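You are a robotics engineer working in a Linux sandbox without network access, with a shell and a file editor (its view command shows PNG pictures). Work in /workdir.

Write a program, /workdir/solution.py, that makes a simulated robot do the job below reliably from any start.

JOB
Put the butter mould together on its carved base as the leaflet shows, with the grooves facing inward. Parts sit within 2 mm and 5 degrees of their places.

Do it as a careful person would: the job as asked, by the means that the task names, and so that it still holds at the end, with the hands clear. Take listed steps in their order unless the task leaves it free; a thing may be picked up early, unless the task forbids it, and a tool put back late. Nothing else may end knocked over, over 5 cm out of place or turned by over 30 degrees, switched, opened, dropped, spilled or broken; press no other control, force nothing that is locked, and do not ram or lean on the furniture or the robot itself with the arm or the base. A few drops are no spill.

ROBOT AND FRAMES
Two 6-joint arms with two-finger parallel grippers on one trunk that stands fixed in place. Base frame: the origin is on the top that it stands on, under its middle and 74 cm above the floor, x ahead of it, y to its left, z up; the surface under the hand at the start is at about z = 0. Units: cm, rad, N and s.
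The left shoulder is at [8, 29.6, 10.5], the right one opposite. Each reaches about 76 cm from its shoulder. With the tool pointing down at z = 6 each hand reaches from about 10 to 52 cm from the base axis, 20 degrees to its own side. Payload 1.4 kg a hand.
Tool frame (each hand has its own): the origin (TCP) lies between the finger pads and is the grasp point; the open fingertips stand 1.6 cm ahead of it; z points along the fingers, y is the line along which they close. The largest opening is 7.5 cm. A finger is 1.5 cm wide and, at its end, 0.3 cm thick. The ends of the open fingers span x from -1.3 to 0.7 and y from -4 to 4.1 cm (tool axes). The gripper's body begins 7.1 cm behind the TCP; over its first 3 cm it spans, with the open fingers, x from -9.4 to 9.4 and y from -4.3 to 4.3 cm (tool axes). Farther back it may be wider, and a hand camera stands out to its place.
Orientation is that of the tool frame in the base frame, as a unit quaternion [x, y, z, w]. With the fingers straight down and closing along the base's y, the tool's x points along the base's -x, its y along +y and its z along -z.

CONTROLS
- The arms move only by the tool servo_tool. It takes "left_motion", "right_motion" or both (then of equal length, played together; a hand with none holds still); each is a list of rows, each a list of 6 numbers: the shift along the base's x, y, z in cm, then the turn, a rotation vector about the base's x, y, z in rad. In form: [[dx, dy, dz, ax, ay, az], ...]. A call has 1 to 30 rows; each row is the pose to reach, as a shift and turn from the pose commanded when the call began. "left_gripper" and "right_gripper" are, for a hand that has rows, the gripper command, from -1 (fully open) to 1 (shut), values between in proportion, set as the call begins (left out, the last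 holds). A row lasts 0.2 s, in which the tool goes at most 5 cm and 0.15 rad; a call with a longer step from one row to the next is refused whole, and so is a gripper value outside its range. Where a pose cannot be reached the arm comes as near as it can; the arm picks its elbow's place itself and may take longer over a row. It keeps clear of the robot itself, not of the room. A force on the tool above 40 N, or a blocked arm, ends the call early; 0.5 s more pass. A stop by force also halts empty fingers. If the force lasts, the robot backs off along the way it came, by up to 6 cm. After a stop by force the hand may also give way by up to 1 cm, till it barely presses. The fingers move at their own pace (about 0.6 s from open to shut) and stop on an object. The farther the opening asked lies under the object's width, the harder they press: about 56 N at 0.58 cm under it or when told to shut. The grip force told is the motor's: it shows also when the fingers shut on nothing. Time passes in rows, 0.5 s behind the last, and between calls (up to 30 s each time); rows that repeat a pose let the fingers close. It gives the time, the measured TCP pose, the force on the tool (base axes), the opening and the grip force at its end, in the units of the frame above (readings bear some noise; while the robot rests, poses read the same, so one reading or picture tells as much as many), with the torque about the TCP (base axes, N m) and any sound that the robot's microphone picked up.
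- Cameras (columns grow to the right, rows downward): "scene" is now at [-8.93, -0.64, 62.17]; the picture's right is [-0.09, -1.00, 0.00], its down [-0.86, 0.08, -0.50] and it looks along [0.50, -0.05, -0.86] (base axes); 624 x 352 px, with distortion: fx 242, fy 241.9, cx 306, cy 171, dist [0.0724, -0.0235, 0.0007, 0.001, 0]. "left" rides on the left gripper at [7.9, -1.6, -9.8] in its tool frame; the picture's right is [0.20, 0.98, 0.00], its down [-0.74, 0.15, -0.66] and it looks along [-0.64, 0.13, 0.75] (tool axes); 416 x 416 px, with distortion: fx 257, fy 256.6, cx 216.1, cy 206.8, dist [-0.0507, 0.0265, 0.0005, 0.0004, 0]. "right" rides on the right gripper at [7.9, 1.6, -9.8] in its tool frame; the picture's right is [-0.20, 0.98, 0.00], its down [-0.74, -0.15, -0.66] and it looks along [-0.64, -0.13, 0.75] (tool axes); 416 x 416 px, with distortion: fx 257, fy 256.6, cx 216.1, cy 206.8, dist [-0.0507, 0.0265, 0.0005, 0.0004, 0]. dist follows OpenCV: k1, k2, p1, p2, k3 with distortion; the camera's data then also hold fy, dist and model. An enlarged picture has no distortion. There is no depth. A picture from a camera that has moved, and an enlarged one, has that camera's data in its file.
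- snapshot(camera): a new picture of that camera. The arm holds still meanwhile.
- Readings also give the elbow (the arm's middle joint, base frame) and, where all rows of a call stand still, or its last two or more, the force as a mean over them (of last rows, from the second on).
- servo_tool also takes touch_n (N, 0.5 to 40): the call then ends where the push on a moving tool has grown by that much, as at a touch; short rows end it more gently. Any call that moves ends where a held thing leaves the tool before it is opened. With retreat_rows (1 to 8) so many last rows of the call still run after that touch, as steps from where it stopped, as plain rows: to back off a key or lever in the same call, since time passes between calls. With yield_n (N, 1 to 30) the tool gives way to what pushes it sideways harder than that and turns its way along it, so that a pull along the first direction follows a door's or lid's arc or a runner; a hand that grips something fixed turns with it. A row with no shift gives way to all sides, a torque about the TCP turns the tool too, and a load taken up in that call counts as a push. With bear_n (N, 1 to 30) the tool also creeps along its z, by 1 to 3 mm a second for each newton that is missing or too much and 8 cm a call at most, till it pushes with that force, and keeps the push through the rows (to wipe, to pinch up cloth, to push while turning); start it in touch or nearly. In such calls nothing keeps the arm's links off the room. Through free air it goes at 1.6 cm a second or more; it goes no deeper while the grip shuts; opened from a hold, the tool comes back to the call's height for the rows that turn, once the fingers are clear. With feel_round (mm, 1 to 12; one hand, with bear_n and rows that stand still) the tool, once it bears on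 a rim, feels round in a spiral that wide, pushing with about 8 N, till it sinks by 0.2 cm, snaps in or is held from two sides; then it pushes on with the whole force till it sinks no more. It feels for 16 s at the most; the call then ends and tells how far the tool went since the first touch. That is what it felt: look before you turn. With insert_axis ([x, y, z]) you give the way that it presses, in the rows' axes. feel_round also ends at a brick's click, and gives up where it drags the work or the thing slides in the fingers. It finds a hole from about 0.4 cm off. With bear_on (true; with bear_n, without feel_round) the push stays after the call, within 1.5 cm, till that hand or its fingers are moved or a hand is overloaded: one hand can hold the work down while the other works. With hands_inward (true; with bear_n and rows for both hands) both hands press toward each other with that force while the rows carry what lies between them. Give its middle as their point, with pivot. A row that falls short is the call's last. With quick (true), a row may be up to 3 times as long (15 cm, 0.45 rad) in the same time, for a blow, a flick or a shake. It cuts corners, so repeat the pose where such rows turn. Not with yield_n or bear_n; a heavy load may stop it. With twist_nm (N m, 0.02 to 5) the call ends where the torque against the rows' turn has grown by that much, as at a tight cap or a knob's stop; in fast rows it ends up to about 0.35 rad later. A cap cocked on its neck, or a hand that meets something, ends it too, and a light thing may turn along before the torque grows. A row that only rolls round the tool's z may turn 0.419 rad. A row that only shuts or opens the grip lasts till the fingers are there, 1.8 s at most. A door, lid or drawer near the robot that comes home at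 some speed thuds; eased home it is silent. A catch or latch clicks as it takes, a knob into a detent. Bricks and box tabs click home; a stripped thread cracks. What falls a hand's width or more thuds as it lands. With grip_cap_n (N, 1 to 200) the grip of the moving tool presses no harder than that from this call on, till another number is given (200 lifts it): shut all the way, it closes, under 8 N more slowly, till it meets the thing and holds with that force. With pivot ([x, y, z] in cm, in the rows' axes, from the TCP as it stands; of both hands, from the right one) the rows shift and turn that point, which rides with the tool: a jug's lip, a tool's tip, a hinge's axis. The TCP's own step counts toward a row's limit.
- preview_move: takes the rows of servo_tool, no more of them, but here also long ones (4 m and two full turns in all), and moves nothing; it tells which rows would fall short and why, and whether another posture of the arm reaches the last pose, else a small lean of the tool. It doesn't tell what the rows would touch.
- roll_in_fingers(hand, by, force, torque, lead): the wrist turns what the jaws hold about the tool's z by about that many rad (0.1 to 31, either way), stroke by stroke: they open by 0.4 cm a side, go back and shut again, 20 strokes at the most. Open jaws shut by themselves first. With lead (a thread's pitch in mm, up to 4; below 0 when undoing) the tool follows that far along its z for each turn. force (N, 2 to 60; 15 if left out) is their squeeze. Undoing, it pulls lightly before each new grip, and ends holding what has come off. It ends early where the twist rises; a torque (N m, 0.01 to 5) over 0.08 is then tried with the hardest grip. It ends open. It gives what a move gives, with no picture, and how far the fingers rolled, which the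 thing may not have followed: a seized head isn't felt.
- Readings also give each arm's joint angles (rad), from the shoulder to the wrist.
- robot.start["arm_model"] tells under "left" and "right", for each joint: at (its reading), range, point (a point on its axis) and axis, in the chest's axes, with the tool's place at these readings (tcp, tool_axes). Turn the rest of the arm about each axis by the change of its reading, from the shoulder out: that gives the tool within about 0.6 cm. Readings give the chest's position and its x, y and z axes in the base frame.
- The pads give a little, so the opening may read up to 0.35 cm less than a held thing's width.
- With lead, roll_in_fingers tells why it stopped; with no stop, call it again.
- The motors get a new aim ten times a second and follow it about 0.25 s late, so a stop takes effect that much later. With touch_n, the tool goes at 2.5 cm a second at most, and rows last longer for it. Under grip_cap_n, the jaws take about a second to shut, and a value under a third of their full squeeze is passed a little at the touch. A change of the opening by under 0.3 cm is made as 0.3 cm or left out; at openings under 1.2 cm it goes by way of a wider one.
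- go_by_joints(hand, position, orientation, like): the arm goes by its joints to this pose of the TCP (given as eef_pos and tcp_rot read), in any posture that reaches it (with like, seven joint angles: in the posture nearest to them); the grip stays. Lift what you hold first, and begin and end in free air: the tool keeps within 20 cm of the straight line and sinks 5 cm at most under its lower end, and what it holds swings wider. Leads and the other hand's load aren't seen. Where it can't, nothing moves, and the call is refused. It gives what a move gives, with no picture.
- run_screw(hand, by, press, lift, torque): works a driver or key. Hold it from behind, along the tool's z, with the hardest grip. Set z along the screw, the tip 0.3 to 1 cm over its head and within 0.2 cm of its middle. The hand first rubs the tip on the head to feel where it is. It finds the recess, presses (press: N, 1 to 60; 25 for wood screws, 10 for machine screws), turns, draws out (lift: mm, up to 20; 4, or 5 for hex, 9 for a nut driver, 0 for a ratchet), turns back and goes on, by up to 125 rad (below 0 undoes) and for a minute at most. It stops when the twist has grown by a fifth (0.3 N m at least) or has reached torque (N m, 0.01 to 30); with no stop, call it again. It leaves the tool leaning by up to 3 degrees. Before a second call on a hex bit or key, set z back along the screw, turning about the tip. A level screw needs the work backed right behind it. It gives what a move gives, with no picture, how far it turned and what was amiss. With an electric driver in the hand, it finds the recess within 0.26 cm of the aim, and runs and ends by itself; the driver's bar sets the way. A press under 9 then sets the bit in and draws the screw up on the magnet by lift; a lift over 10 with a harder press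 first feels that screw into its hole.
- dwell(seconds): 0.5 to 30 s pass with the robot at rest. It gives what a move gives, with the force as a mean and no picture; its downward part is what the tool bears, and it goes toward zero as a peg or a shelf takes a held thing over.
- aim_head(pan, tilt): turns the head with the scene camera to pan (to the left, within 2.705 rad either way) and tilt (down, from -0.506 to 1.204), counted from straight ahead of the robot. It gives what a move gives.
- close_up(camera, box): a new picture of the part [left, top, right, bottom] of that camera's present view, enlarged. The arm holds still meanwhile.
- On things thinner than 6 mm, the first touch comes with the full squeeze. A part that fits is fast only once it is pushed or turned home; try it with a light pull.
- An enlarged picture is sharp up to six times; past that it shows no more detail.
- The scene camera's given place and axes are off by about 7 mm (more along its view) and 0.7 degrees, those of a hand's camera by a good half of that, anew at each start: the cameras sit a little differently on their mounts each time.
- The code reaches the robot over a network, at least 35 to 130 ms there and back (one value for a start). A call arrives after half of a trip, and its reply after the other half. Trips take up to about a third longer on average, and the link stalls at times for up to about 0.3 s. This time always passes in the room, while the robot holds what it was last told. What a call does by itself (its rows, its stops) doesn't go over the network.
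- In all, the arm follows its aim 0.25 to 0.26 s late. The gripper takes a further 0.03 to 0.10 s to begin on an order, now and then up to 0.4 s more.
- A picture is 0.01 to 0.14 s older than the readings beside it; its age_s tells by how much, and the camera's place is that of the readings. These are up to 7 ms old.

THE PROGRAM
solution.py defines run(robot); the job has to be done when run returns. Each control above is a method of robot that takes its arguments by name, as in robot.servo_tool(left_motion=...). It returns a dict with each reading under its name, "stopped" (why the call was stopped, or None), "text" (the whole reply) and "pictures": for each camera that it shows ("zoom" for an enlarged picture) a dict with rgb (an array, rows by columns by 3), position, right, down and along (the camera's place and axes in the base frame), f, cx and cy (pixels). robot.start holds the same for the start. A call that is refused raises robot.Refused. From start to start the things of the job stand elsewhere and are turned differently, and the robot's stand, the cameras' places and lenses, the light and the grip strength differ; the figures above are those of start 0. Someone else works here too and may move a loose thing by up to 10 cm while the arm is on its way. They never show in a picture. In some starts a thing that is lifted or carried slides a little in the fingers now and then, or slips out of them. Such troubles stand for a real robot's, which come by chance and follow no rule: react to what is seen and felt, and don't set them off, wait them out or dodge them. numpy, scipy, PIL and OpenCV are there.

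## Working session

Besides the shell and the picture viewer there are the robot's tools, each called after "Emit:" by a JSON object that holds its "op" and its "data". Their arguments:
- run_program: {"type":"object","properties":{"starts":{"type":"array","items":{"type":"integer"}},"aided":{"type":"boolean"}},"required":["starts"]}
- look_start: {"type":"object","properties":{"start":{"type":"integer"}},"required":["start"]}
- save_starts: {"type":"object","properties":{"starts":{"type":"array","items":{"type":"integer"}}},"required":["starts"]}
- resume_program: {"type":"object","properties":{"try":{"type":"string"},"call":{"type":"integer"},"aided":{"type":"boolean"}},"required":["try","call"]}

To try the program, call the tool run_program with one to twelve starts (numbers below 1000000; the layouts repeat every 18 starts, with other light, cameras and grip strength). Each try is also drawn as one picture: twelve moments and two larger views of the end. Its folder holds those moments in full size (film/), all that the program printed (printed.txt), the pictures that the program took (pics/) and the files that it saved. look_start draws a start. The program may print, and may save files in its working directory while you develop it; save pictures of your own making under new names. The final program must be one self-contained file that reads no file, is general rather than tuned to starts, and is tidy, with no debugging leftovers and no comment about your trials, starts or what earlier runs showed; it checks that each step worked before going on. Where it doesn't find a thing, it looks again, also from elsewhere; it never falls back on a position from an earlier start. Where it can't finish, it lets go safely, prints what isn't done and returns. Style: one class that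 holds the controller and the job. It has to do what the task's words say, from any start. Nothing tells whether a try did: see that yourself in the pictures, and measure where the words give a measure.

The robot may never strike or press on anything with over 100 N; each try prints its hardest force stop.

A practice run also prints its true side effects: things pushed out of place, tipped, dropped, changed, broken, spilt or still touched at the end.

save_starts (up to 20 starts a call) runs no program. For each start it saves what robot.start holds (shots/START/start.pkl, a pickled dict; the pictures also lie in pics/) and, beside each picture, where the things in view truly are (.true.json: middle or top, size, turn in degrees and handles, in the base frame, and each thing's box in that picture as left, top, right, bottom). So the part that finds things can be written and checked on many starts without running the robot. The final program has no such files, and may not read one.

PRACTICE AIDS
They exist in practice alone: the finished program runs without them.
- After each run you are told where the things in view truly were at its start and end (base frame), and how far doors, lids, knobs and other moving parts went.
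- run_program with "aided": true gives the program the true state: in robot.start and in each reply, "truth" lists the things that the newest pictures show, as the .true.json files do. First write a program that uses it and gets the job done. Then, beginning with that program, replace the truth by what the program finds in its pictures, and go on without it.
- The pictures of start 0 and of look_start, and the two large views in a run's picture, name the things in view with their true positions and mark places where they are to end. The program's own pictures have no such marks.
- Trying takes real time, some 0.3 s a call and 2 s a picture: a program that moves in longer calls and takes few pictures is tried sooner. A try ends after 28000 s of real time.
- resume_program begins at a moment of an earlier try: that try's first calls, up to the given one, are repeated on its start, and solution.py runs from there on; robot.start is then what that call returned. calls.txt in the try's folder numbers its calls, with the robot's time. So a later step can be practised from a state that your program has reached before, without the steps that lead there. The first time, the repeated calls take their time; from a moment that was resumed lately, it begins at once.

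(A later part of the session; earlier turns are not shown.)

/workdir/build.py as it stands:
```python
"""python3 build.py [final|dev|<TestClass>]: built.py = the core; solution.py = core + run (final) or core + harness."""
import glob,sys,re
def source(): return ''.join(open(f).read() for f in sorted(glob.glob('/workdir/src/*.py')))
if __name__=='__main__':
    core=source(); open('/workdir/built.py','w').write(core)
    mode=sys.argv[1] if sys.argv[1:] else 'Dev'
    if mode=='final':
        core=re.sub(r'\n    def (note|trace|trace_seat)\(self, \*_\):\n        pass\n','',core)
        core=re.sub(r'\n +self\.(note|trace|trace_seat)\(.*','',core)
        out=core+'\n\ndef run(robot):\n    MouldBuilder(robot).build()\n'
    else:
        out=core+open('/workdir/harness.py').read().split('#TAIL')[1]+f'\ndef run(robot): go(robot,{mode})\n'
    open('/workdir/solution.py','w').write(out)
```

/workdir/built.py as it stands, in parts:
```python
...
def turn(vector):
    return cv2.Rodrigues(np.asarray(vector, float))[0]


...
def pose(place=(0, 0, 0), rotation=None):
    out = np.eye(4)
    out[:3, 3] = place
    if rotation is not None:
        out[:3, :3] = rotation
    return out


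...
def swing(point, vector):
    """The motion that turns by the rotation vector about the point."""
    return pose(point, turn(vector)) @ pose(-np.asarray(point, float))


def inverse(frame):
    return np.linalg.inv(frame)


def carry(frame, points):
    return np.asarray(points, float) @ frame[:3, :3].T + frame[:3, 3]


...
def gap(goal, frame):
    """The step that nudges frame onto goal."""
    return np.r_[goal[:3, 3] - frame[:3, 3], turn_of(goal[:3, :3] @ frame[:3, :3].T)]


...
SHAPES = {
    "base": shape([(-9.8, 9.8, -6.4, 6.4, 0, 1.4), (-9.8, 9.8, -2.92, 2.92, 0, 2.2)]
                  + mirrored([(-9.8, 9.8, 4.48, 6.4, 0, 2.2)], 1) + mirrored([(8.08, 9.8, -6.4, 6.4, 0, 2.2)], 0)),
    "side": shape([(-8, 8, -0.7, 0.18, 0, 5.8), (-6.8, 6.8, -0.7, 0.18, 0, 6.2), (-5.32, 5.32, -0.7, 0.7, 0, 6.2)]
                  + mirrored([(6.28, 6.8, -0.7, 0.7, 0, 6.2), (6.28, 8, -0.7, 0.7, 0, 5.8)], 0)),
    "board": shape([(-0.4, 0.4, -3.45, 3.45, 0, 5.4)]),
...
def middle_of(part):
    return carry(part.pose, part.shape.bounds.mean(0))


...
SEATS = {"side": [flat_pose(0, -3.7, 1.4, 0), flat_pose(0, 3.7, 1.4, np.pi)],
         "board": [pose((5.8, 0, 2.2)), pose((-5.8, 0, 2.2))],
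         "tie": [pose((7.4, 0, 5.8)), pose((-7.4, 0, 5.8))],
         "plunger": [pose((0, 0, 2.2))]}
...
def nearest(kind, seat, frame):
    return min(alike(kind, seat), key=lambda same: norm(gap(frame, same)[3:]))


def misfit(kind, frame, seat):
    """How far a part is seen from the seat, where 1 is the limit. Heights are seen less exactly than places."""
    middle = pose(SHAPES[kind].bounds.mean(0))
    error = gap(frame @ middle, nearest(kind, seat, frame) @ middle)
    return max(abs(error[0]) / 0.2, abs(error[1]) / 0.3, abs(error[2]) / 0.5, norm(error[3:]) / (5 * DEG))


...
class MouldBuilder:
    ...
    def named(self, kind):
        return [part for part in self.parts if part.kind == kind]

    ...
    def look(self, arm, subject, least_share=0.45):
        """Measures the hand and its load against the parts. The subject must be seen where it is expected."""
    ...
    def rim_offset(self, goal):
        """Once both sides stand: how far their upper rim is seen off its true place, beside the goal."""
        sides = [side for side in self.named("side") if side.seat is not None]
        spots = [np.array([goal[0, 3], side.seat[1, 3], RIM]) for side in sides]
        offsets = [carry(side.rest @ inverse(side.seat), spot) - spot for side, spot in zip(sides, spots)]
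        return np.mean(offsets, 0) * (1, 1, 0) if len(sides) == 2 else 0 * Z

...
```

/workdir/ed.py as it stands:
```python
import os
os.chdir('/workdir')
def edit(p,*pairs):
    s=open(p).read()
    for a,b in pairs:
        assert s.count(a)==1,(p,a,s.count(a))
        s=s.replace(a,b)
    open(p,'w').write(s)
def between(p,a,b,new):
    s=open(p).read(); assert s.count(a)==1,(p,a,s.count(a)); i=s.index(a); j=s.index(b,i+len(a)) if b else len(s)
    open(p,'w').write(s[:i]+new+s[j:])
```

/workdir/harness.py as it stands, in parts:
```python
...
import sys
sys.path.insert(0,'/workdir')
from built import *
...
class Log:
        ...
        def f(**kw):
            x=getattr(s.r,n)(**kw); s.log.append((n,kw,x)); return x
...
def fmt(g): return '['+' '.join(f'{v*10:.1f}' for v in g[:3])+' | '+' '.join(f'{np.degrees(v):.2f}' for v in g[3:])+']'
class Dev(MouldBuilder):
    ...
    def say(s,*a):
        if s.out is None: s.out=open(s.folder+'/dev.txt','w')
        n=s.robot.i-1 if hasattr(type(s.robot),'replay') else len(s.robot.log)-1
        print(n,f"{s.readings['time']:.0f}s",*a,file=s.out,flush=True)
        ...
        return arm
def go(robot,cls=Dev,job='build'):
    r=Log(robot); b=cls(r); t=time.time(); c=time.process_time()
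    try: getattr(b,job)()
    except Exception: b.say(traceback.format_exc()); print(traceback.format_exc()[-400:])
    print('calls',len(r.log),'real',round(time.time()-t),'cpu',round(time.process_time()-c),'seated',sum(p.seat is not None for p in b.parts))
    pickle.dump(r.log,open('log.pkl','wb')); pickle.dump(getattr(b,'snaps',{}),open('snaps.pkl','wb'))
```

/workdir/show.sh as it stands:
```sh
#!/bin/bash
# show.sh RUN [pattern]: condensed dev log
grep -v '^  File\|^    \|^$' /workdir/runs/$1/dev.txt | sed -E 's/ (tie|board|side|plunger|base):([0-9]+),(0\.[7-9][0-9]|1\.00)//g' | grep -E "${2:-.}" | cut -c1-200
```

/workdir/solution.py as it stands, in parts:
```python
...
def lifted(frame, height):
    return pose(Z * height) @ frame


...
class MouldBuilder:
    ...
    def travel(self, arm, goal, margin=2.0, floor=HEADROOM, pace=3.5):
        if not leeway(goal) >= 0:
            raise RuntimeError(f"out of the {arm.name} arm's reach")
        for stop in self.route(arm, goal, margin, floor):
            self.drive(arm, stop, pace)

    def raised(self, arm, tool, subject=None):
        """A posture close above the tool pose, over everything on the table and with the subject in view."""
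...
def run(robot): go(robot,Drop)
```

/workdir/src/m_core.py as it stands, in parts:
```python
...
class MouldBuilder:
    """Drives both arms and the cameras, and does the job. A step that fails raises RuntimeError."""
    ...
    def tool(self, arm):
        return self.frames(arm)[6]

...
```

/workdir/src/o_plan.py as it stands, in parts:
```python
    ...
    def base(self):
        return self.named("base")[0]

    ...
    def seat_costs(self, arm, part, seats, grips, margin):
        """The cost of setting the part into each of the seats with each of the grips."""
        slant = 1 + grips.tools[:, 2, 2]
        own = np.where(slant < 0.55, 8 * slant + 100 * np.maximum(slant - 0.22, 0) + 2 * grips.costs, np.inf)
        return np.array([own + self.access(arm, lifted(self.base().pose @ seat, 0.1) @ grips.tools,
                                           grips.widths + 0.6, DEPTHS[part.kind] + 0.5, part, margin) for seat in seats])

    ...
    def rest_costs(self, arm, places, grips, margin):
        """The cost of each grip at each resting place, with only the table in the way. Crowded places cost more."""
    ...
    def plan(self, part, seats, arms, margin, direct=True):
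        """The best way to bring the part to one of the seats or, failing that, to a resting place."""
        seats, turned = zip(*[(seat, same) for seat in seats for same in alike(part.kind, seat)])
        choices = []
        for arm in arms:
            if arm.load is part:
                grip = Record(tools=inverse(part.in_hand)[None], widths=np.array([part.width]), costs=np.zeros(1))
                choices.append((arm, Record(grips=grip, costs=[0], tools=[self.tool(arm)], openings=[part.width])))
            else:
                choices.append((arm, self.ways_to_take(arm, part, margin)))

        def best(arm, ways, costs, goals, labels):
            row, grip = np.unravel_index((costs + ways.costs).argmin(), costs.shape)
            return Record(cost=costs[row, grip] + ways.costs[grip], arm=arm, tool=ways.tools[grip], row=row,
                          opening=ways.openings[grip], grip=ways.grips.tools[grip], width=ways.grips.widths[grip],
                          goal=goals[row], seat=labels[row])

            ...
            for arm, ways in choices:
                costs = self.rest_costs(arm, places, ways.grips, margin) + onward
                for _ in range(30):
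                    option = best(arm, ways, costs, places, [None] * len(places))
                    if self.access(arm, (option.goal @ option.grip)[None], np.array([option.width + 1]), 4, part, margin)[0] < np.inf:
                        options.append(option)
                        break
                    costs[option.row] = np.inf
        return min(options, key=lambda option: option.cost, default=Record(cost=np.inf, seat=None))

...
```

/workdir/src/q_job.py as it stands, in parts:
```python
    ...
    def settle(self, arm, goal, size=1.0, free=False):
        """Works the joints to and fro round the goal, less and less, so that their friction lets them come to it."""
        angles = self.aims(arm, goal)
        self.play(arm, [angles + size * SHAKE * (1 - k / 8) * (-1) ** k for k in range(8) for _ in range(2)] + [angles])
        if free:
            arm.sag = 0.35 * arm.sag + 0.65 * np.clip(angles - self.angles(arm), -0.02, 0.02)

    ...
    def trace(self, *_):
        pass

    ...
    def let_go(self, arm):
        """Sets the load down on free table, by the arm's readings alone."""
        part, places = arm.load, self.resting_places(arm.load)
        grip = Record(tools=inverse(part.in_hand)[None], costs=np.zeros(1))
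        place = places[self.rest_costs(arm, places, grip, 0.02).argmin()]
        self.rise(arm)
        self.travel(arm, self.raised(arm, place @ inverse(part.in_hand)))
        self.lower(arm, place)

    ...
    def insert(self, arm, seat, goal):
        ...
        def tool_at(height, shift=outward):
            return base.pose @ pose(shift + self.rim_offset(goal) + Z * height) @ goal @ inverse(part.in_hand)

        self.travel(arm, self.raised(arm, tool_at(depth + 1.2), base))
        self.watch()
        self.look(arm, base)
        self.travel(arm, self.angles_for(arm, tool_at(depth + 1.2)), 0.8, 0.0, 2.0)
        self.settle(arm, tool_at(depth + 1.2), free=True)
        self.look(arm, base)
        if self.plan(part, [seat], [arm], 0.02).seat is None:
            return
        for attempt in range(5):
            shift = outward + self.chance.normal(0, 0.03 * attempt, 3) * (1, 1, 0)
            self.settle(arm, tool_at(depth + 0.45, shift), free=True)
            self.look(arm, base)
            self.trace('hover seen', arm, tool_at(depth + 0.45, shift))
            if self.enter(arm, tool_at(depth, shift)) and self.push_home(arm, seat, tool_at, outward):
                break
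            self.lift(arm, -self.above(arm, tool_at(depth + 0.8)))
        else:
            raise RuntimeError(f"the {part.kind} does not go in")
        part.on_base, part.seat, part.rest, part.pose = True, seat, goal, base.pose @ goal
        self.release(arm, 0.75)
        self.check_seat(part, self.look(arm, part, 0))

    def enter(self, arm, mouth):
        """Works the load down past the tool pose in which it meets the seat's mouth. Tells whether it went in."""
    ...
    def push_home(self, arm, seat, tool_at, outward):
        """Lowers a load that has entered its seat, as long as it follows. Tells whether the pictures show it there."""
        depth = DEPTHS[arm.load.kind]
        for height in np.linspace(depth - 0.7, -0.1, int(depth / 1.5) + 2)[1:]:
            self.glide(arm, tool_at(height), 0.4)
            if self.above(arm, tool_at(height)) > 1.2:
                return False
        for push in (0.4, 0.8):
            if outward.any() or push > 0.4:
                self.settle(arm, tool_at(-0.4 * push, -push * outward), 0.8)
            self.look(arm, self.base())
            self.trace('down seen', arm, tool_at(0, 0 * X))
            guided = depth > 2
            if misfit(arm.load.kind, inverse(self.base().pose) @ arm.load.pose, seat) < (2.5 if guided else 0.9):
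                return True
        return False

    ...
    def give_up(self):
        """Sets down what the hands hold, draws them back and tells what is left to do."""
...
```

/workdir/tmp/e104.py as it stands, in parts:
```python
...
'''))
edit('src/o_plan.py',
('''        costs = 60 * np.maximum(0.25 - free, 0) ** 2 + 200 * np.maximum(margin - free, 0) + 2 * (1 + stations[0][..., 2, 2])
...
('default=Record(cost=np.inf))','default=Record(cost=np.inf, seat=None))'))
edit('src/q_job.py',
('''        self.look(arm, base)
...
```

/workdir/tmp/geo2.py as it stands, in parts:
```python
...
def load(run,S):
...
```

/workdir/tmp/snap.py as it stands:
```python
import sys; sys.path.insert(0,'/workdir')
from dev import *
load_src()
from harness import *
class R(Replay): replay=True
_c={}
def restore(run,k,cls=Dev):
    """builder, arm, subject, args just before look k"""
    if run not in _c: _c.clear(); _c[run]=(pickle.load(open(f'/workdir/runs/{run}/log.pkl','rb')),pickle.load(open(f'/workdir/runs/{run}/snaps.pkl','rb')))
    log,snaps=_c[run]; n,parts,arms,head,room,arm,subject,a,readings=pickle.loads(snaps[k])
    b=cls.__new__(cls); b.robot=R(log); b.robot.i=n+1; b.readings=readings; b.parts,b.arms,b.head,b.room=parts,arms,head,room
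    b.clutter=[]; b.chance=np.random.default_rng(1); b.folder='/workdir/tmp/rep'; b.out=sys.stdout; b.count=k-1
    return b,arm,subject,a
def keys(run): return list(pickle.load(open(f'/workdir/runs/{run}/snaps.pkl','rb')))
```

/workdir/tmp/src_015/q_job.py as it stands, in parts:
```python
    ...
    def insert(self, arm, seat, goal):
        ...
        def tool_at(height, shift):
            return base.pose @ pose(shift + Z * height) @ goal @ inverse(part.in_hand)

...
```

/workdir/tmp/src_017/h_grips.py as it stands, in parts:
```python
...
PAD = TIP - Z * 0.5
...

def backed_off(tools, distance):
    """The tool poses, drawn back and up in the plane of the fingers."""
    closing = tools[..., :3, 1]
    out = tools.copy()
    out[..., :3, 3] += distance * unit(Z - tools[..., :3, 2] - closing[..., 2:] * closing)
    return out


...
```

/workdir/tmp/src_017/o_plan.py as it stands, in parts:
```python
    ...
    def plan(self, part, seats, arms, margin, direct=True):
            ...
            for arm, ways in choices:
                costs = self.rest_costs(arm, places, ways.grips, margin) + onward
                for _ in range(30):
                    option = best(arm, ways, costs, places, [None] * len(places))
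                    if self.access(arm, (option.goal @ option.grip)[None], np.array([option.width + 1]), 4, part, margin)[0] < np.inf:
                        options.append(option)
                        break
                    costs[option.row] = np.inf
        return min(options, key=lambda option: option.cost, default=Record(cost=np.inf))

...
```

```bash
cd /workdir && cat > tmp/e105.py <<'EOF'
import sys; sys.path.insert(0,'/workdir')
from ed import *
edit('src/q_job.py',
('''        if self.plan(part, [seat], [arm], 0.02).seat is None:
''','''        if self.seat_costs(arm, part, [goal], present_grip(part), 0.02).min() == np.inf:
'''),
('''        grip = Record(tools=inverse(part.in_hand)[None], costs=np.zeros(1))
        place = places[self.rest_costs(arm, places, grip, 0.02).argmin()]
''','''        place = places[self.rest_costs(arm, places, present_grip(part), 0.02).argmin()]
'''))
edit('src/o_plan.py',
('''                grip = Record(tools=inverse(part.in_hand)[None], widths=np.array([part.width]), costs=np.zeros(1))
                choices.append((arm, Record(grips=grip, costs=[0], tools=[self.tool(arm)], openings=[part.width])))
''','''                choices.append((arm, Record(grips=present_grip(part), costs=[0], tools=[self.tool(arm)], openings=[0])))
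'''),
('default=Record(cost=np.inf, seat=None))','default=Record(cost=np.inf))'))
edit('src/h_grips.py',
('''def backed_off(tools''','''def present_grip(part):
    return Record(tools=inverse(part.in_hand)[None], widths=np.array([part.width]), costs=np.zeros(1))


def backed_off(tools'''))
edit('harness.py',
('def go(robot','''class Shift(Dev):
    """Spoils the beliefs: as if parts or the base had been moved, and as if loads had slid."""
    def dice(s):
        if not hasattr(s,'luck'): s.luck=np.random.default_rng(int(s.robot.start['pictures']['scene']['rgb'].sum())); s.done=set()
        return s.luck
    def once(s,key,p):
        r=s.dice().random()<p and key not in s.done
        if r: s.done.add(key)
        return r
    def move(s,part):
        d=turn(Z*s.luck.uniform(0,7))@X*s.luck.uniform(1,9); m=pose(d)@swing(middle_of(part),Z*s.luck.normal(0,.2)*(s.luck.random()<.5))
        s.say('TEST move',part.kind,d)
        part.pose=part.rest=m@part.pose
        if part.kind=='base':
            for p in s.parts:
                if p.on_base: p.pose=part.pose@p.rest
    def take(s,part,seats):
        if not part.on_base and s.once('m'+part.kind,.4): s.move(part)
        arm=super().take(part,seats)
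        if part.kind!='base' and s.once('s'+part.kind,.6):
            step=(s.luck.normal(0,.3),0,s.luck.normal(0,.3)); a=s.luck.normal(0,.15)
            s.say('TEST slide',part.kind,np.array(step),round(np.degrees(a)))
            part.in_hand=pose(step)@swing(PAD,Y*a)@part.in_hand
        return arm
    def insert(s,arm,seat,goal):
        if s.once('b'+arm.load.kind,.3): s.move(s.base())
        return super().insert(arm,seat,goal)
def go(robot'''))
EOF
python3 tmp/e105.py; python3 build.py Shift
```

```text
(no output)
```

Emit:
{"op": "run_program", "data": {"starts": [10,12,2,6]}}

```text
start 10: the program ran to its end; ended at 420 s after 277 calls; force stops 0; side effects: none; picture: runs/018_start10/film.png
truly, at the start (base frame, cm): carved mould base middle [31.8, -18.2, 1.1], turned -116.0 degrees; grooved mould side middle [12.1, -10.0, 3.1], turned -76.0 degrees; mould end board middle [48.6, -21.0, 2.7], turned -77.0 degrees; brass tie middle [45.5, -8.0, 1.3], turned -149.0 degrees; grooved mould side middle [14.6, 2.4, 3.1], turned -29.0 degrees; mould end board middle [41.5, -30.1, 2.7], turned -4.0 degrees; brass tie middle [56.5, -15.4, 1.3], turned 174.0 degrees; butter plunger middle [21.9, 15.8, 4.2], turned 86.0 degrees; butter mould leaflet middle [53.2, 11.2, 13.3], turned -46.0 degrees; coarse salt crock middle [14.1, 52.3, 6.0], turned -30.0 degrees
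truly, at the end (base frame, cm): carved mould base middle [31.8, -18.2, 1.1], turned -116.0 degrees; grooved mould side middle [28.5, -16.6, 4.5], turned -116.0 degrees; mould end board middle [34.4, -13.0, 4.9], turned -116.0 degrees; brass tie middle [28.4, -24.9, 7.1], turned -116.0 degrees; grooved mould side middle [35.1, -19.9, 4.5], turned 64.0 degrees; mould end board middle [29.2, -23.4, 4.9], turned -116.0 degrees; brass tie middle [35.1, -11.6, 7.1], turned 64.0 degrees; butter plunger middle [31.8, -18.2, 6.4], turned 63.0 degrees; coarse salt crock middle [14.1, 52.3, 6.0], turned -30.0 degrees
31 a base has been moved
The butter mould is put together.
calls 278 real 513 cpu 43 seated 7

start 12: the program ran to its end; ended at 401 s after 288 calls; force stops 0; side effects: none; picture: runs/018_start12/film.png
truly, at the start (base frame, cm): carved mould base middle [43.6, 18.6, 1.1], turned 121.0 degrees; grooved mould side middle [43.6, 40.6, 3.1], turned -118.0 degrees; mould end board middle [35.3, 6.5, 2.7], turned -172.0 degrees; brass tie middle [34.8, -4.4, 1.3], turned 69.0 degrees; grooved mould side middle [59.8, 33.7, 3.1], turned -136.0 degrees; mould end board middle [28.7, 11.5, 2.7], turned -132.0 degrees; brass tie middle [19.4, 14.9, 1.3], turned -33.0 degrees; butter plunger middle [64.1, 24.8, 4.2], turned -177.0 degrees; glazed butter bowl middle [23.5, -43.3, 3.6], turned 135.0 degrees; butter mould leaflet middle [61.5, -3.4, 13.3], turned -136.0 degrees
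truly, at the end (base frame, cm): carved mould base middle [43.6, 18.5, 1.1], turned 121.0 degrees; grooved mould side middle [40.4, 16.7, 4.5], turned -59.0 degrees; mould end board middle [46.6, 13.5, 4.9], turned -59.0 degrees; brass tie middle [47.4, 12.2, 7.1], turned 121.0 degrees; grooved mould side middle [46.8, 20.4, 4.5], turned 121.0 degrees; mould end board middle [40.6, 23.5, 4.9], turned -59.0 degrees; brass tie middle [39.8, 24.9, 7.1], turned -59.0 degrees; butter plunger middle [43.6, 18.6, 6.4], turned 121.0 degrees; glazed butter bowl middle [23.5, -43.3, 3.6], turned 135.0 degrees
32 a base has been moved
241 a plunger has been moved
The butter mould is put together.
calls 289 real 484 cpu 42 seated 7

start 2: the program ran to its end; ended at 416 s after 281 calls; force stops 0; side effects: none; picture: runs/018_start2/film.png
truly, at the start (base frame, cm): carved mould base middle [34.4, -16.7, 1.1], turned 44.0 degrees; grooved mould side middle [8.8, -10.9, 3.1], turned -6.0 degrees; mould end board middle [37.2, -31.5, 2.7], turned -31.0 degrees; brass tie middle [48.8, -28.9, 1.3], turned 62.0 degrees; grooved mould side middle [17.7, -6.7, 3.1], turned -36.0 degrees; mould end board middle [42.3, -41.9, 2.7], turned -52.0 degrees; brass tie middle [57.0, -41.2, 1.3], turned 164.0 degrees; butter plunger middle [20.7, 15.5, 4.2], turned 58.0 degrees; butter mould leaflet middle [59.2, -4.2, 13.3], turned -46.0 degrees; coarse salt crock middle [14.1, 45.3, 6.0], turned -30.0 degrees
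truly, at the end (base frame, cm): carved mould base middle [34.4, -16.8, 1.1], turned 44.0 degrees; grooved mould side middle [36.9, -19.4, 4.5], turned 44.0 degrees; mould end board middle [38.5, -12.7, 4.9], turned -136.0 degrees; brass tie middle [28.9, -22.0, 7.1], turned 44.0 degrees; grooved mould side middle [31.8, -14.2, 4.5], turned -136.0 degrees; mould end board middle [30.2, -20.9, 4.9], turned -136.0 degrees; brass tie middle [39.6, -11.6, 7.1], turned 44.0 degrees; butter plunger middle [34.4, -16.8, 6.4], turned 44.0 degrees; coarse salt crock middle [14.1, 45.3, 6.0], turned -30.0 degrees
138 the right hand does not see the parts where they were
The butter mould is put together.
calls 282 real 532 cpu 44 seated 7

start 6: the program ran to its end; ended at 662 s after 466 calls; force stops 0; side effects: none; picture: runs/018_start6/film.png
truly, at the start (base frame, cm): carved mould base middle [25.4, -9.6, 1.1], turned -140.0 degrees; grooved mould side middle [3.7, -14.1, 3.1], turned -36.0 degrees; mould end board middle [35.4, -31.5, 2.7], turned -53.0 degrees; brass tie middle [46.8, -22.2, 1.3], turned 16.0 degrees; grooved mould side middle [10.7, 4.5, 3.1], turned -73.0 degrees; mould end board middle [35.3, -38.9, 2.7], turned -22.0 degrees; brass tie middle [16.2, -24.6, 1.3], turned 110.0 degrees; butter plunger middle [21.6, 23.5, 4.2], turned -43.0 degrees; coarse salt crock middle [10.6, 48.8, 6.0], turned -30.0 degrees; butter mould leaflet middle [51.6, 8.1, 13.3], turned -44.0 degrees
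truly, at the end (base frame, cm): carved mould base middle [25.4, -9.6, 1.1], turned -140.0 degrees; grooved mould side middle [27.8, -12.4, 4.5], turned 40.0 degrees; mould end board middle [29.9, -5.9, 4.9], turned -140.0 degrees; brass tie middle [31.1, -4.8, 7.1], turned -140.0 degrees; grooved mould side middle [23.1, -6.7, 4.5], turned -140.0 degrees; mould end board middle [20.9, -13.3, 4.9], turned -140.0 degrees; brass tie middle [19.7, -14.3, 7.1], turned 39.0 degrees; butter plunger middle [25.4, -9.7, 6.4], turned -140.0 degrees; coarse salt crock middle [10.6, 48.8, 6.0], turned -30.0 degrees
24 a side has been moved
110 the right hand does not see the parts where they were
177 the right hand does not see the parts where they were
227 the right hand does not see the parts where they were
304 the tie does not go in
329 a tie has been moved
426 the left hand does not see the parts where they were
The butter mould is put together.
calls 467 real 863 cpu 86 seated 7
```

```bash
cd /workdir && for s in 10 12 2 6; do echo == $s; ./show.sh 018_start$s 'TEST|TROUBLE|sw=-1' | cut -c1-150; done; ./show.sh 018_start6 | awk '$1>=245 && $1<=345' | grep -v 'n=1.*seat \[.*\]$' | cut -c1-170 | head -50
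```

```text
== 10
28 50s TEST slide side [-0.25  0.   -0.01] 10
29 52s TEST move base [-2.99  4.97  0.  ]
31 55s TROUBLE a base has been moved
43 64s   look4 r sw=-1.00 hand[-2.8 -3.8 2.0 | -0.19 -0.45 -0.49] st=1.5 load[-0.3 -0.2 1.3 | -0.06 0.31 0.07]
167 252s TEST move tie [ 0.2  -1.81  0.  ]
180 274s TEST slide tie [0.22 0.   0.06] 6
== 12
29 47s TEST move base [7.76 0.51 0.  ]
32 52s TROUBLE a base has been moved
71 97s TEST slide side [0.36 0.   0.28] 4
104 142s TEST slide board [-0.1   0.   -0.06] 11
165 224s TEST move tie [-0.83  0.68  0.  ]
181 258s TEST slide tie [-0.25  0.    0.68] 9
237 335s TEST move plunger [ 1.1  -5.26  0.  ]
241 342s TROUBLE a plunger has been moved
== 2
17 15s TEST move side [0.48 1.54 0.  ]
30 52s TEST slide side [-0.41  0.    0.6 ] 6
96 144s TEST slide board [ 0.02  0.   -0.03] -6
133 197s TEST move base [ 0.98 -1.37  0.  ]
138 206s   look25 r sw=-1.00 hand[7.6 -9.7 1.1 | -0.74 -0.26 -0.20] st=3.5 base:216,0.37 board:62,0.62 side:162,0.66 load[-1.2 -0.2 1.2 | 0.07 0.95 -0
138 206s TROUBLE the right hand does not see the parts where they were
183 273s TEST slide tie [-0.21  0.    0.37] 12
251 377s TEST slide plunger [-0.11  0.   -0.34] 6
== 6
20 13s TEST move side [ 7.14 -0.78  0.  ]
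24 39s TROUBLE a side has been moved
102 140s TEST move board [-1.53 -2.22  0.  ]
110 150s TROUBLE the right hand does not see the parts where they were
134 185s TEST slide board [0.18 0.   0.5 ] 7
172 241s TEST move base [2.28 3.26 0.  ]
177 246s TROUBLE the right hand does not see the parts where they were
190 257s   look33 r sw=-1.00 hand[6.4 -7.6 -2.9 | -2.63 1.54 0.21] st=1.5 board:46,0.60 load[0.0 -0.1 0.0 | -0.03 -0.59 0.11]
194 264s   look35 r sw=-1.00 hand[1.2 1.1 0.3 | 0.12 -0.18 0.06] st=0.8 load[0.0 -0.0 -0.3 | -0.00 0.13 0.04]
223 310s TEST move base [-0.42  3.12  0.  ]
227 313s TROUBLE the right hand does not see the parts where they were
304 435s TROUBLE the tie does not go in
324 456s TEST move tie [2.93 8.34 0.  ]
329 471s TROUBLE a tie has been moved
350 498s TEST slide tie [-0.2   0.    0.44] 13
356 509s   look68 r sw=-1.00 hand[0.6 -1.9 -3.7 | -0.50 0.28 -0.61] st=1.1 tie:53,0.66 load[0.2 0.1 -0.6 | 0.05 -0.05 0.05]
360 517s   look70 r sw=-1.00 hand[0.1 1.6 0.8 | 0.35 -0.11 0.11] st=0.7 load[0.3 0.1 -0.7 | -0.00 0.42 0.09]
408 589s TEST move plunger [ 0.19 -4.85  0.  ]
421 610s TEST slide plunger [-0.44  0.   -0.37] 3
426 616s TROUBLE the left hand does not see the parts where they were
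247 337s   look45 r sw=0.00 hand[0.1 -0.3 -0.1 | -0.12 -0.02 -0.01] st=0.5 load[-0.0 -0.0 0.0 | 0.03 0.04 0.03]
247 337s hover seen [0.6 0.4 -0.6 | 0.36 -0.17 0.21] F [1.8, 1.5, -1.0] w 1.04
248 343s entered [-0.8 0.1 -0.2 | -0.21 0.19 0.08] F [0.3, -0.4, -0.9] w 1.04
252 348s   look46 r sw=0.00 hand[0.1 -0.1 0.4 | -0.02 -0.10 -0.04] st=0.7 load[-0.1 0.0 0.1 | 0.04 -0.11 0.06]
252 348s down seen [0.5 0.9 4.4 | 0.71 0.16 -0.26] F [-0.4, -0.2, 2.3] w 1.04
255 352s   look47 r sw=0.00 hand[-0.4 0.4 0.0 | -0.03 -0.02 0.18] st=0.8 load[-0.0 -0.0 0.1 | 0.03 0.03 0.04]
255 352s down seen [0.4 0.8 4.2 | 0.40 0.03 -0.16] F [-2.1, -1.2, 5.0] w 1.04
259 358s   look48 r sw=0.00 hand[0.1 -0.1 -0.3 | 0.08 0.07 -0.13] st=0.8 load[0.1 0.1 -0.1 | 0.04 0.09 0.05]
259 358s hover seen [0.1 1.9 -0.6 | -0.42 0.07 -0.50] F [-0.4, -0.2, -1.3] w 1.04
260 363s entered [0.6 0.7 0.4 | -0.06 -0.13 0.18] F [-1.5, -1.3, -2.3] w 1.04
264 368s   look49 r sw=0.00 hand[-0.1 -0.1 0.0 | -0.08 -0.06 0.07] st=0.6 load[-0.1 -0.1 0.1 | 0.03 -0.01 -0.02]
264 368s down seen [0.9 0.8 3.9 | 0.74 0.06 -0.17] F [-1.4, 0.0, 2.9] w 1.04
267 372s   look50 r sw=0.00 hand[-0.1 0.0 -0.0 | -0.02 0.06 0.02] st=0.3 load[0.0 0.0 -0.1 | 0.04 -0.07 -0.00]
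267 372s down seen [0.5 0.8 4.2 | 0.40 0.18 -0.38] F [-2.3, -0.6, 3.9] w 1.04
271 378s   look51 r sw=0.00 hand[-0.1 0.3 -0.0 | 0.10 0.03 0.02] st=0.5 load[0.1 -0.0 -0.1 | 0.03 0.15 -0.01]
271 378s hover seen [0.4 1.5 -0.4 | -0.19 -0.02 0.01] F [-1.3, -0.2, -1.5] w 1.04
272 383s entered [0.3 -0.1 0.1 | -0.12 0.16 0.11] F [2.3, 2.0, 0.6] w 1.04
276 388s   look52 r sw=0.00 hand[0.4 -0.4 0.1 | -0.09 -0.03 -0.14] st=0.8 load[-0.1 -0.0 0.3 | 0.02 -0.04 0.00]
276 388s down seen [1.3 0.9 4.0 | 0.72 -0.13 -0.41] F [-0.3, -0.1, 3.5] w 1.04
279 393s   look53 r sw=0.00 hand[-0.3 0.2 -0.1 | -0.02 0.02 0.09] st=0.5 load[-0.0 -0.0 0.1 | 0.03 -0.02 0.01]
279 393s down seen [1.0 1.0 4.1 | 0.57 -0.04 -0.17] F [-1.7, 0.7, 4.4] w 1.04
283 398s   look54 r sw=0.00 hand[0.1 0.1 -0.0 | 0.10 0.00 -0.00] st=0.5 load[0.1 0.0 -0.3 | 0.02 0.05 0.05]
283 398s hover seen [0.5 2.2 0.1 | -0.28 0.14 -0.27] F [-0.1, -0.2, -0.4] w 1.04
284 404s entered [-0.6 -0.0 0.2 | -0.37 0.37 0.08] F [1.4, 0.2, -0.5] w 1.04
288 409s   look55 r sw=0.00 hand[-0.0 -0.3 -0.2 | -0.17 0.02 0.02] st=0.7 load[-0.1 -0.0 0.3 | 0.03 -0.01 -0.02]
288 409s down seen [0.5 1.0 3.7 | 0.89 -0.01 -0.16] F [-0.6, 0.5, 3.8] w 1.04
291 413s   look56 r sw=0.00 hand[0.0 0.3 0.3 | 0.10 -0.05 -0.01] st=0.5 load[0.0 -0.0 -0.1 | 0.03 0.00 0.00]
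291 413s down seen [0.5 0.8 4.1 | 0.34 0.01 -0.19] F [-1.5, 1.1, 4.9] w 1.04
295 419s   look57 r sw=0.00 hand[0.1 0.0 -0.2 | 0.04 0.07 -0.04] st=0.5 load[0.1 0.0 -0.2 | 0.03 0.08 0.04]
295 419s hover seen [0.0 2.7 0.1 | -0.37 0.10 0.12] F [-0.6, 0.2, -1.8] w 1.04
296 424s entered [-0.7 -1.2 0.3 | -0.38 0.24 0.12] F [0.2, -0.6, -1.6] w 1.04
300 430s   look58 r sw=0.00 hand[-0.1 -0.1 0.3 | -0.08 -0.04 0.05] st=0.6 load[-0.1 0.0 0.2 | 0.03 0.04 -0.03]
300 430s down seen [1.1 0.9 3.8 | 0.96 -0.17 -0.14] F [-0.7, 0.4, 4.2] w 1.04
303 434s   look59 r sw=0.00 hand[-0.2 -0.1 -0.1 | -0.01 0.02 0.03] st=0.2 load[-0.0 -0.0 0.0 | 0.03 -0.01 -0.01]
303 434s down seen [0.4 1.1 4.0 | 0.74 0.02 -0.26] F [-1.4, 0.5, 4.1] w 1.04
304 435s TROUBLE the tie does not go in
314 443s survey: tie(16.5,-24.9,1.3) plunger(22.4,23.4,4.2) tie(22.1,-40.9,26.3)T30 base(25.9,-9.9,1.1) board(30.5,-6.2,5.0)S side(23.6,-6.9,4.6)S side(28.3,-12.7,4.6)S b
314 443s plan tie at [ 22.56 -41.31] n=2 right cost 7.8 slant 2 twist 0 pad [ 0.02 -0.08  2.2 ] -> rest [ 39.5 -52.   -0. ]
317 449s   look60 r sw=0.29 hand[-0.0 0.0 -0.1 | 0.02 0.01 0.00] st=0.0 tie:43,0.59 load[0.8 0.1 1.1 | 0.02 0.44 -0.12]
319 451s   look61 r sw=0.30 hand[0.0 -0.0 0.1 | -0.02 -0.01 -0.00] st=0.0 tie:42,0.69 load[-0.2 0.1 -0.9 | 0.02 -1.25 -0.07]
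321 454s put down [0.3 -1.0 1.2 | 0.15 -0.27 -0.06] F [1.5, -2.2, 3.1] w 1.04
324 456s   look62 r sw=0.30 hand[0.2 -0.1 -0.7 | 0.35 -0.22 0.10] st=0.4
324 456s plan tie at [ 16.46 -24.94] n=1 right cost 14.7 slant 38 twist -20 pad [0.  0.  2.2] -> rest [ 51.  -35.5  -0. ]
324 456s TEST move tie [2.93 8.34 0.  ]
329 471s TROUBLE a tie has been moved
338 475s survey: tie(16.5,-24.9,1.3) plunger(22.4,23.4,4.2) base(25.9,-9.9,1.1) board(30.5,-6.2,5.0)S side(23.6,-6.9,4.7)S side(28.3,-12.7,4.6)S board(21.6,-13.6,5.0)S ti
338 475s plan tie at [ 16.45 -24.95] n=1 right cost 14.7 slant 38 twist -20 pad [0.  0.  2.2] -> rest [ 48. -17.  -0.]
342 486s   look63 r sw=0.14 hand[1.4 -0.3 2.5 | 0.07 -0.61 0.14] st=1.2
342 486s   look64 r sw=0.24 hand[1.4 -0.3 2.5 | 0.07 -0.61 0.14] st=1.2
345 489s   look65 r sw=0.13 hand[0.3 -0.1 1.1 | 0.03 -0.31 -0.09] st=0.6 tie:52,0.66
```

```bash
cd /workdir && ./show.sh 018_start6 | awk '$1>=203 && $1<=247' | cut -c1-190; python3 - <<'EOF'
import cv2,numpy as np
i=cv2.imread('/workdir/runs/018_start6/look047.jpg')
cv2.imwrite('/workdir/tmp/m.jpg',np.hstack([cv2.resize(i[0:500,150:700],None,fx=1.4,fy=1.4),cv2.resize(i[0:500,1000:1600],None,fx=1.4,fy=1.4)]))
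EOF
```

```text
205 283s   look37 r sw=0.00 hand[0.6 -0.2 0.3 | 0.02 0.20 -0.14] st=0.9 load[-0.3 0.1 0.4 | 0.02 0.15 -0.18]
205 283s down seen [0.4 0.9 2.3 | 0.97 0.11 -0.04] F [0.6, -0.5, 3.0] w 0.72
209 286s   look38 r sw=0.00 hand[-0.2 0.3 -1.3 | -0.09 0.09 -0.01] st=1.1
209 286s seat board 45 0.93 [0.9 0.6 1.0 | -0.06 0.18 0.05]
209 286s plan tie at [ 16.37 -24.94] n=1 right cost 15.0 slant 38 twist -20 pad [0.  0.  2.2] -> rest [ 47.5 -45.   -0. ]
209 286s plan tie at [ 16.37 -24.94] n=1 right cost 9.9 slant 38 twist -20 pad [0.  0.  2.6] -> seat [-7.4  0.   5.8]
209 286s plan tie at [ 46.95 -22.76] n=1 right cost 1.1 slant 0 twist 0 pad [0.  0.  2.4] -> seat [7.4 0.  5.8]
209 286s plan tie at [ 46.95 -22.76] n=1 right cost 0.8 slant 0 twist 0 pad [0.  0.  2.2] -> seat [-7.4  0.   5.8]
209 286s plan tie at [ 46.95 -22.76] n=1 right cost 1.1 slant 0 twist 0 pad [0.  0.  2.4] -> seat [7.4 0.  5.8]
214 296s   look39 r sw=0.15 hand[-0.4 1.9 2.4 | 0.30 -0.25 0.17] st=0.8
214 296s plan tie at [ 47.05 -22.81] n=1 right cost 1.1 slant 0 twist 0 pad [0.  0.  2.4] -> seat [7.4 0.  5.8]
217 299s   look40 r sw=0.00 hand[-0.1 0.0 -0.4 | 0.01 0.01 -0.03] st=0.2
220 306s at grip [0.2 -0.1 0.5 | -0.15 0.01 -0.05] F [-1.5, 0.6, -0.5] w 3.1
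222 308s plan tie at [ 46.83 -22.84] n=1 right cost 0.5 slant 0 twist 0 pad [0.  0.  2.4] -> seat [7.4 0.  5.8]
223 310s TEST move base [-0.42  3.12  0.  ]
227 313s   look41 r sw=0.14 hand[-3.6 13.7 -3.5 | 1.29 0.20 -1.18] st=5.7 board:35,0.48 tie:90,0.58 tie:76,0.68 base:238,0.18 side:140,0.31 side:101,0.50 board:47,0.44 load[0.9 -0.2 -1.0 | 0
227 313s   look42 r sw=0.24 hand[-3.6 13.7 -3.5 | 1.29 0.20 -1.18] st=5.7 board:35,0.48 tie:90,0.58 tie:76,0.68 base:238,0.18 side:140,0.31 side:101,0.50 board:47,0.44 load[0.9 -0.2 -1.0 | 0
227 313s TROUBLE the right hand does not see the parts where they were
235 317s survey: tie(16.5,-24.9,1.3) plunger(22.3,23.5,4.2) tie(22.3,-40.5,26.7)T33 base(25.9,-9.8,1.1) board(30.4,-6.1,5.1)S side(23.5,-6.9,4.6)S side(28.2,-12.7,4.6)S board(21.4,-13.6,5.0)
235 317s plan tie at [ 22.85 -40.94] n=2 right cost 0.6 slant 0 twist -0 pad [0.  0.  2.4] -> seat [7.4 0.  5.8]
240 327s   look43 r sw=0.45 hand[11.1 -10.8 0.2 | -3.04 0.42 0.11] st=1.5 load[0.8 -0.1 -2.1 | 0.05 1.53 0.11]
244 333s   look44 r sw=0.00 hand[0.5 1.0 0.1 | -0.05 -0.15 -0.03] st=0.7 load[0.1 -0.1 -0.3 | 0.01 0.20 0.06]
247 337s   look45 r sw=0.00 hand[0.1 -0.3 -0.1 | -0.12 -0.02 -0.01] st=0.5 load[-0.0 -0.0 0.0 | 0.03 0.04 0.03]
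247 337s hover seen [0.6 0.4 -0.6 | 0.36 -0.17 0.21] F [1.8, 1.5, -1.0] w 1.04
```

View /workdir/tmp/m.jpg

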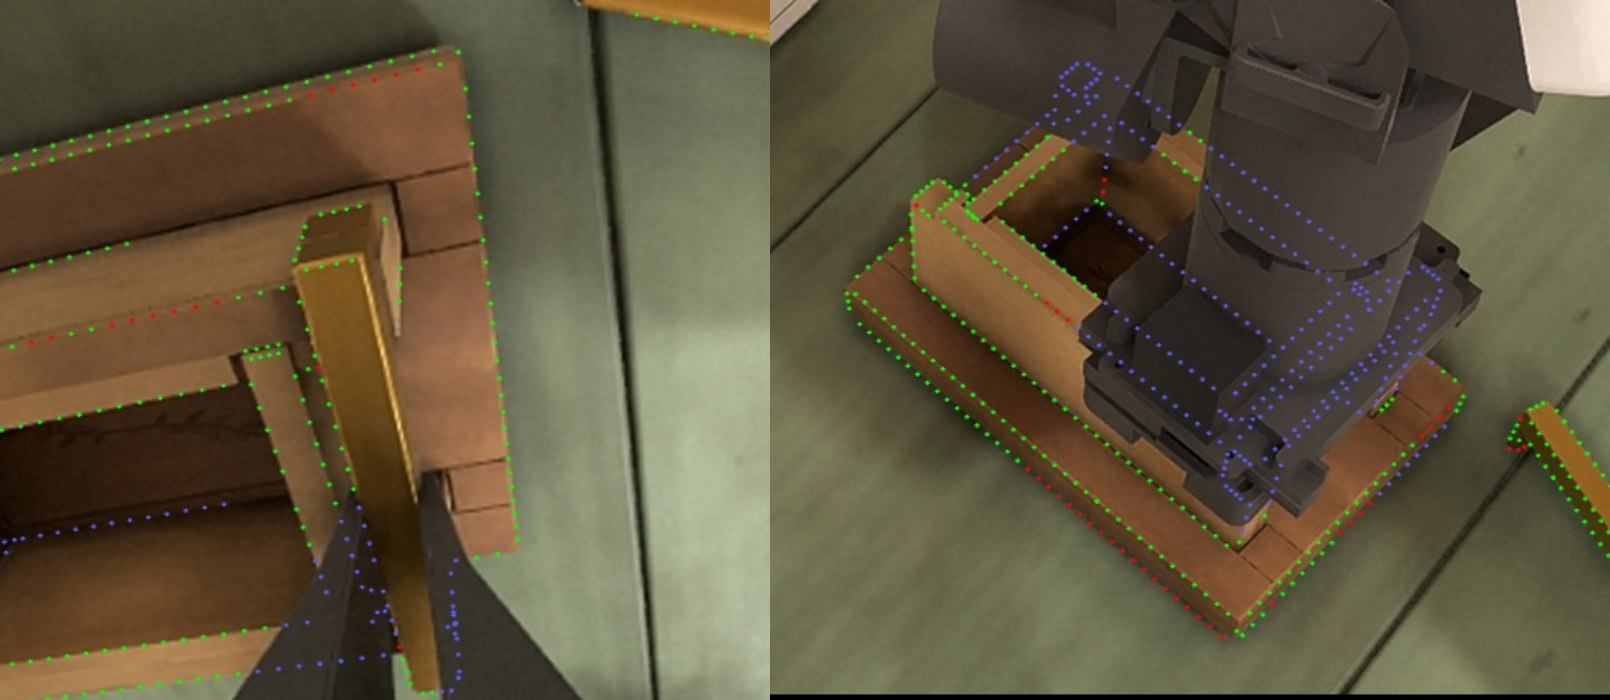

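```bash
cd /workdir && cat > tmp/t_x.py <<'EOF'
exec(open('/workdir/tmp/snap.py').read())
import io
for k in (43,44,45,46,47,50,53):
    b,arm,subject,a=restore('018_start6',k); b.out=io.StringIO(); MouldBuilder.look(b,arm,subject,*a)
    seat=SEATS['tie'][0]; f=inverse(b.base().pose)@arm.load.pose; m=pose(SHAPES['tie'].bounds.mean(0))
    print(k,fmt(gap(f@m,nearest('tie',seat,f)@m)),round(misfit('tie',f,seat),2),b.rim_offset(seat),carry(inverse(arm.load.in_hand),PAD),[fmt(gap(p.rest,nearest(p.kind,p.seat,p.rest))) for p in b.named('side')],b.base().pose[2,3].round(2))
EOF
python3 tmp/t_x.py
```

```text
43 [0.3 16.2 88.3 | 2.18 2.75 -0.30] 17.67 [-0.07  0.07  0.  ] [ 0.01 -0.09  2.19] ['[-0.6 0.1 1.3 | -0.15 -0.09 0.20]', '[-0.4 0.4 1.2 | -0.27 -0.20 0.16]'] 0.0
44 [1.9 0.1 24.6 | 0.25 -0.44 -0.20] 4.92 [-0.12  0.09  0.  ] [ 0.02 -0.1   2.16] ['[-1.0 0.4 1.4 | 0.15 -0.39 0.49]', '[-0.6 0.2 1.2 | -0.23 -0.42 0.32]'] 0.0
45 [2.2 1.0 17.9 | 0.36 -0.17 0.21] 3.59 [-0.13  0.07  0.  ] [ 0.02 -0.1   2.17] ['[-1.1 0.4 1.5 | 0.20 -0.52 0.49]', '[-0.4 0.0 1.1 | -0.37 -0.45 0.19]'] 0.0
46 [-0.7 2.9 4.4 | 0.71 0.16 -0.26] 0.96 [-0.13  0.21  0.  ] [ 0.02 -0.09  2.17] ['[-1.2 0.5 1.4 | -0.71 -0.49 0.68]', '[-0.5 0.4 1.1 | -1.07 -0.39 0.33]'] -0.0
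47 [-1.0 3.4 4.2 | 0.40 0.03 -0.16] 1.14 [-0.14  0.27  0.  ] [ 0.02 -0.09  2.19] ['[-1.3 0.5 1.3 | -1.40 -0.49 0.66]', '[-0.4 0.6 1.1 | -1.38 -0.47 0.33]'] -0.0
50 [-0.9 3.6 4.2 | 0.40 0.18 -0.38] 1.21 [-0.15  0.29  0.  ] [ 0.02 -0.09  2.18] ['[-1.4 0.6 1.4 | -1.66 -0.52 0.69]', '[-0.3 0.4 1.1 | -1.56 -0.59 0.33]'] -0.0
53 [-0.7 3.7 4.1 | 0.57 -0.04 -0.17] 1.23 [-0.16  0.28  0.  ] [ 0.03 -0.08  2.2 ] ['[-1.4 0.4 1.3 | -1.92 -0.65 0.67]', '[-0.4 0.3 1.1 | -1.55 -0.72 0.23]'] -0.0
```

```bash
cd /workdir && cat > tmp/e106.py <<'EOF'
import sys; sys.path.insert(0,'/workdir')
from ed import *
edit('src/q_job.py',
('pose(shift + self.rim_offset(goal) + Z * height)','pose(shift + Z * height)'),
('''            self.settle(arm, tool_at(depth + 0.45, shift), free=True)
            self.look(arm, base)
            self.trace('hover seen', arm, tool_at(depth + 0.45, shift))
            if self.enter(arm, tool_at(depth, shift)) and self.push_home(arm, seat, tool_at, outward):
''','''            self.settle(arm, tool_at(depth + 0.45, shift + self.rim_offset(goal)), free=True)
            self.look(arm, base)
            self.trace('hover seen', arm, tool_at(depth + 0.45, shift + self.rim_offset(goal)))
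            if self.enter(arm, tool_at(depth, shift + self.rim_offset(goal))) and self.push_home(arm, seat, tool_at, outward):
'''),
('(2.5 if guided else 0.9)','(2.5 if guided else 0.5 + push)'))
edit('harness.py',
('def go(robot','''class Undo(Dev):
    """Once the ties are on: as if a board were seen out of its seat. Then, the plunger never goes in."""
    def advance(s,kind):
        if kind=='plunger' and not hasattr(s,'undone'):
            s.undone=1; s.named('board')[0].seat=None; s.say('TEST unseat'); return
        return super().advance(kind)
class Quit(Dev):
    """Gives up while a part is held."""
    def insert(s,arm,seat,goal):
        if arm.load.kind=='board':
            s.travel(arm,s.raised(arm,s.base().pose@lifted(goal,7)@inverse(arm.load.in_hand),s.base()))
            s.give_up(); raise KeyError('quit')
        return super().insert(arm,seat,goal)
def go(robot'''))
edit('build.py',("f'\\ndef run(robot): go(robot,{mode})\\n'","f'\\ndef run(robot): go(robot,({mode},)[int(robot.start[\"pictures\"][\"scene\"][\"rgb\"].sum())%len(({mode},))])\\n'"))
EOF
python3 tmp/e106.py; python3 build.py Undo; tail -2 solution.py
```

```text
def run(robot): go(robot,(Undo,)[int(robot.start["pictures"]["scene"]["rgb"].sum())%len((Undo,))])
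```

Emit:
{"op": "run_program", "data": {"starts": [0,11]}}

```text
start 0: the program ran to its end; ended at 624 s after 435 calls; force stops 0; side effects: none; picture: runs/019_start0/film.png
truly, at the start (base frame, cm): carved mould base middle [33.6, -8.9, 1.1], turned -9.0 degrees; grooved mould side middle [12.6, -14.0, 3.1], turned -41.0 degrees; mould end board middle [23.5, -25.0, 2.7], turned -60.0 degrees; brass tie middle [50.4, -23.1, 1.3], turned 14.0 degrees; grooved mould side middle [12.3, 7.9, 3.1], turned -15.0 degrees; mould end board middle [27.3, -29.7, 2.7], turned -10.0 degrees; brass tie middle [63.9, -19.1, 1.3], turned 180.0 degrees; butter plunger middle [25.7, 12.9, 4.2], turned -161.0 degrees; butter mould leaflet middle [55.2, 11.3, 13.3], turned -43.0 degrees; coarse salt crock middle [14.1, 52.3, 6.0], turned -30.0 degrees
truly, at the end (base frame, cm): carved mould base middle [33.6, -8.9, 1.1], turned -9.0 degrees; grooved mould side middle [34.2, -5.3, 4.5], turned 171.0 degrees; mould end board middle [27.9, -8.0, 4.9], turned -9.0 degrees; brass tie middle [26.3, -7.8, 7.1], turned 171.0 degrees; grooved mould side middle [33.0, -12.6, 4.5], turned -9.0 degrees; mould end board middle [39.4, -9.8, 4.9], turned 171.0 degrees; brass tie middle [41.0, -10.1, 7.1], turned 171.0 degrees; butter plunger middle [33.6, -8.9, 6.4], turned 171.0 degrees; coarse salt crock middle [14.1, 52.3, 6.0], turned -30.0 degrees
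The butter mould is put together.
calls 436 real 841 cpu 77 seated 7

start 11: the program ran to its end; ended at 609 s after 425 calls; force stops 0; side effects: none; picture: runs/019_start11/film.png
truly, at the start (base frame, cm): carved mould base middle [39.1, -14.5, 1.1], turned -78.0 degrees; grooved mould side middle [14.1, -4.1, 3.1], turned -37.0 degrees; mould end board middle [44.6, -30.6, 2.7], turned -71.0 degrees; brass tie middle [44.3, -40.3, 1.3], turned -125.0 degrees; grooved mould side middle [20.3, -2.5, 3.1], turned -50.0 degrees; mould end board middle [56.0, -30.3, 2.7], turned -7.0 degrees; brass tie middle [65.7, -36.7, 1.3], turned -114.0 degrees; butter plunger middle [29.5, 3.7, 4.2], turned 135.0 degrees; coarse salt crock middle [21.2, 45.3, 6.0], turned -30.0 degrees; butter mould leaflet middle [62.6, -1.8, 13.3], turned -51.0 degrees
truly, at the end (base frame, cm): carved mould base middle [39.1, -14.5, 1.1], turned -78.0 degrees; grooved mould side middle [35.5, -15.2, 4.5], turned -78.0 degrees; mould end board middle [40.2, -20.1, 4.9], turned -78.0 degrees; brass tie middle [37.6, -7.2, 7.1], turned -79.0 degrees; grooved mould side middle [42.7, -13.7, 4.5], turned 101.0 degrees; mould end board middle [37.9, -8.8, 4.9], turned -78.0 degrees; brass tie middle [40.6, -21.7, 7.1], turned -79.0 degrees; butter plunger middle [39.1, -14.5, 6.4], turned 101.0 degrees; coarse salt crock middle [21.2, 45.3, 6.0], turned -30.0 degrees
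The butter mould is put together.
calls 426 real 822 cpu 77 seated 7
```

```bash
cd /workdir && ./show.sh 019_start0 'TEST|TROUBLE|put down|^[0-9]+ [0-9]+s seat' | cut -c1-110 | tail -12; python3 build.py Quit
```

```text
86 125s seat side 180 0.97 [-0.1 0.1 1.0 | -0.42 -0.20 -0.05]
125 190s seat board 84 0.91 [-0.1 0.9 1.2 | 0.80 0.49 -0.50]
161 238s seat board 97 0.91 [0.4 0.0 -0.1 | -0.19 0.59 0.00]
197 295s seat tie 131 0.95 [-0.1 0.6 -0.7 | -0.18 1.15 0.03]
230 344s seat tie 131 0.95 [0.0 -0.4 0.0 | -0.18 1.15 0.18]
230 344s TEST unseat
254 375s put down [0.3 -0.3 -0.9 | 0.05 -0.13 0.16] F [3.1, -0.1, 5.1] w 1.04
282 412s put down [1.4 0.2 0.3 | 0.17 0.19 0.06] F [4.5, -3.8, 5.4] w 1.04
324 466s seat board 87 0.91 [0.3 0.0 -0.2 | -0.63 0.86 0.15]
360 522s seat tie 133 0.92 [-0.3 -0.1 -0.7 | -0.20 1.22 -0.15]
393 569s seat tie 125 1.00 [-0.0 0.0 0.1 | 0.13 0.89 0.06]
428 618s seat plunger 74 0.83 [1.1 -0.3 1.3 | 0.10 -0.23 1.68]
```

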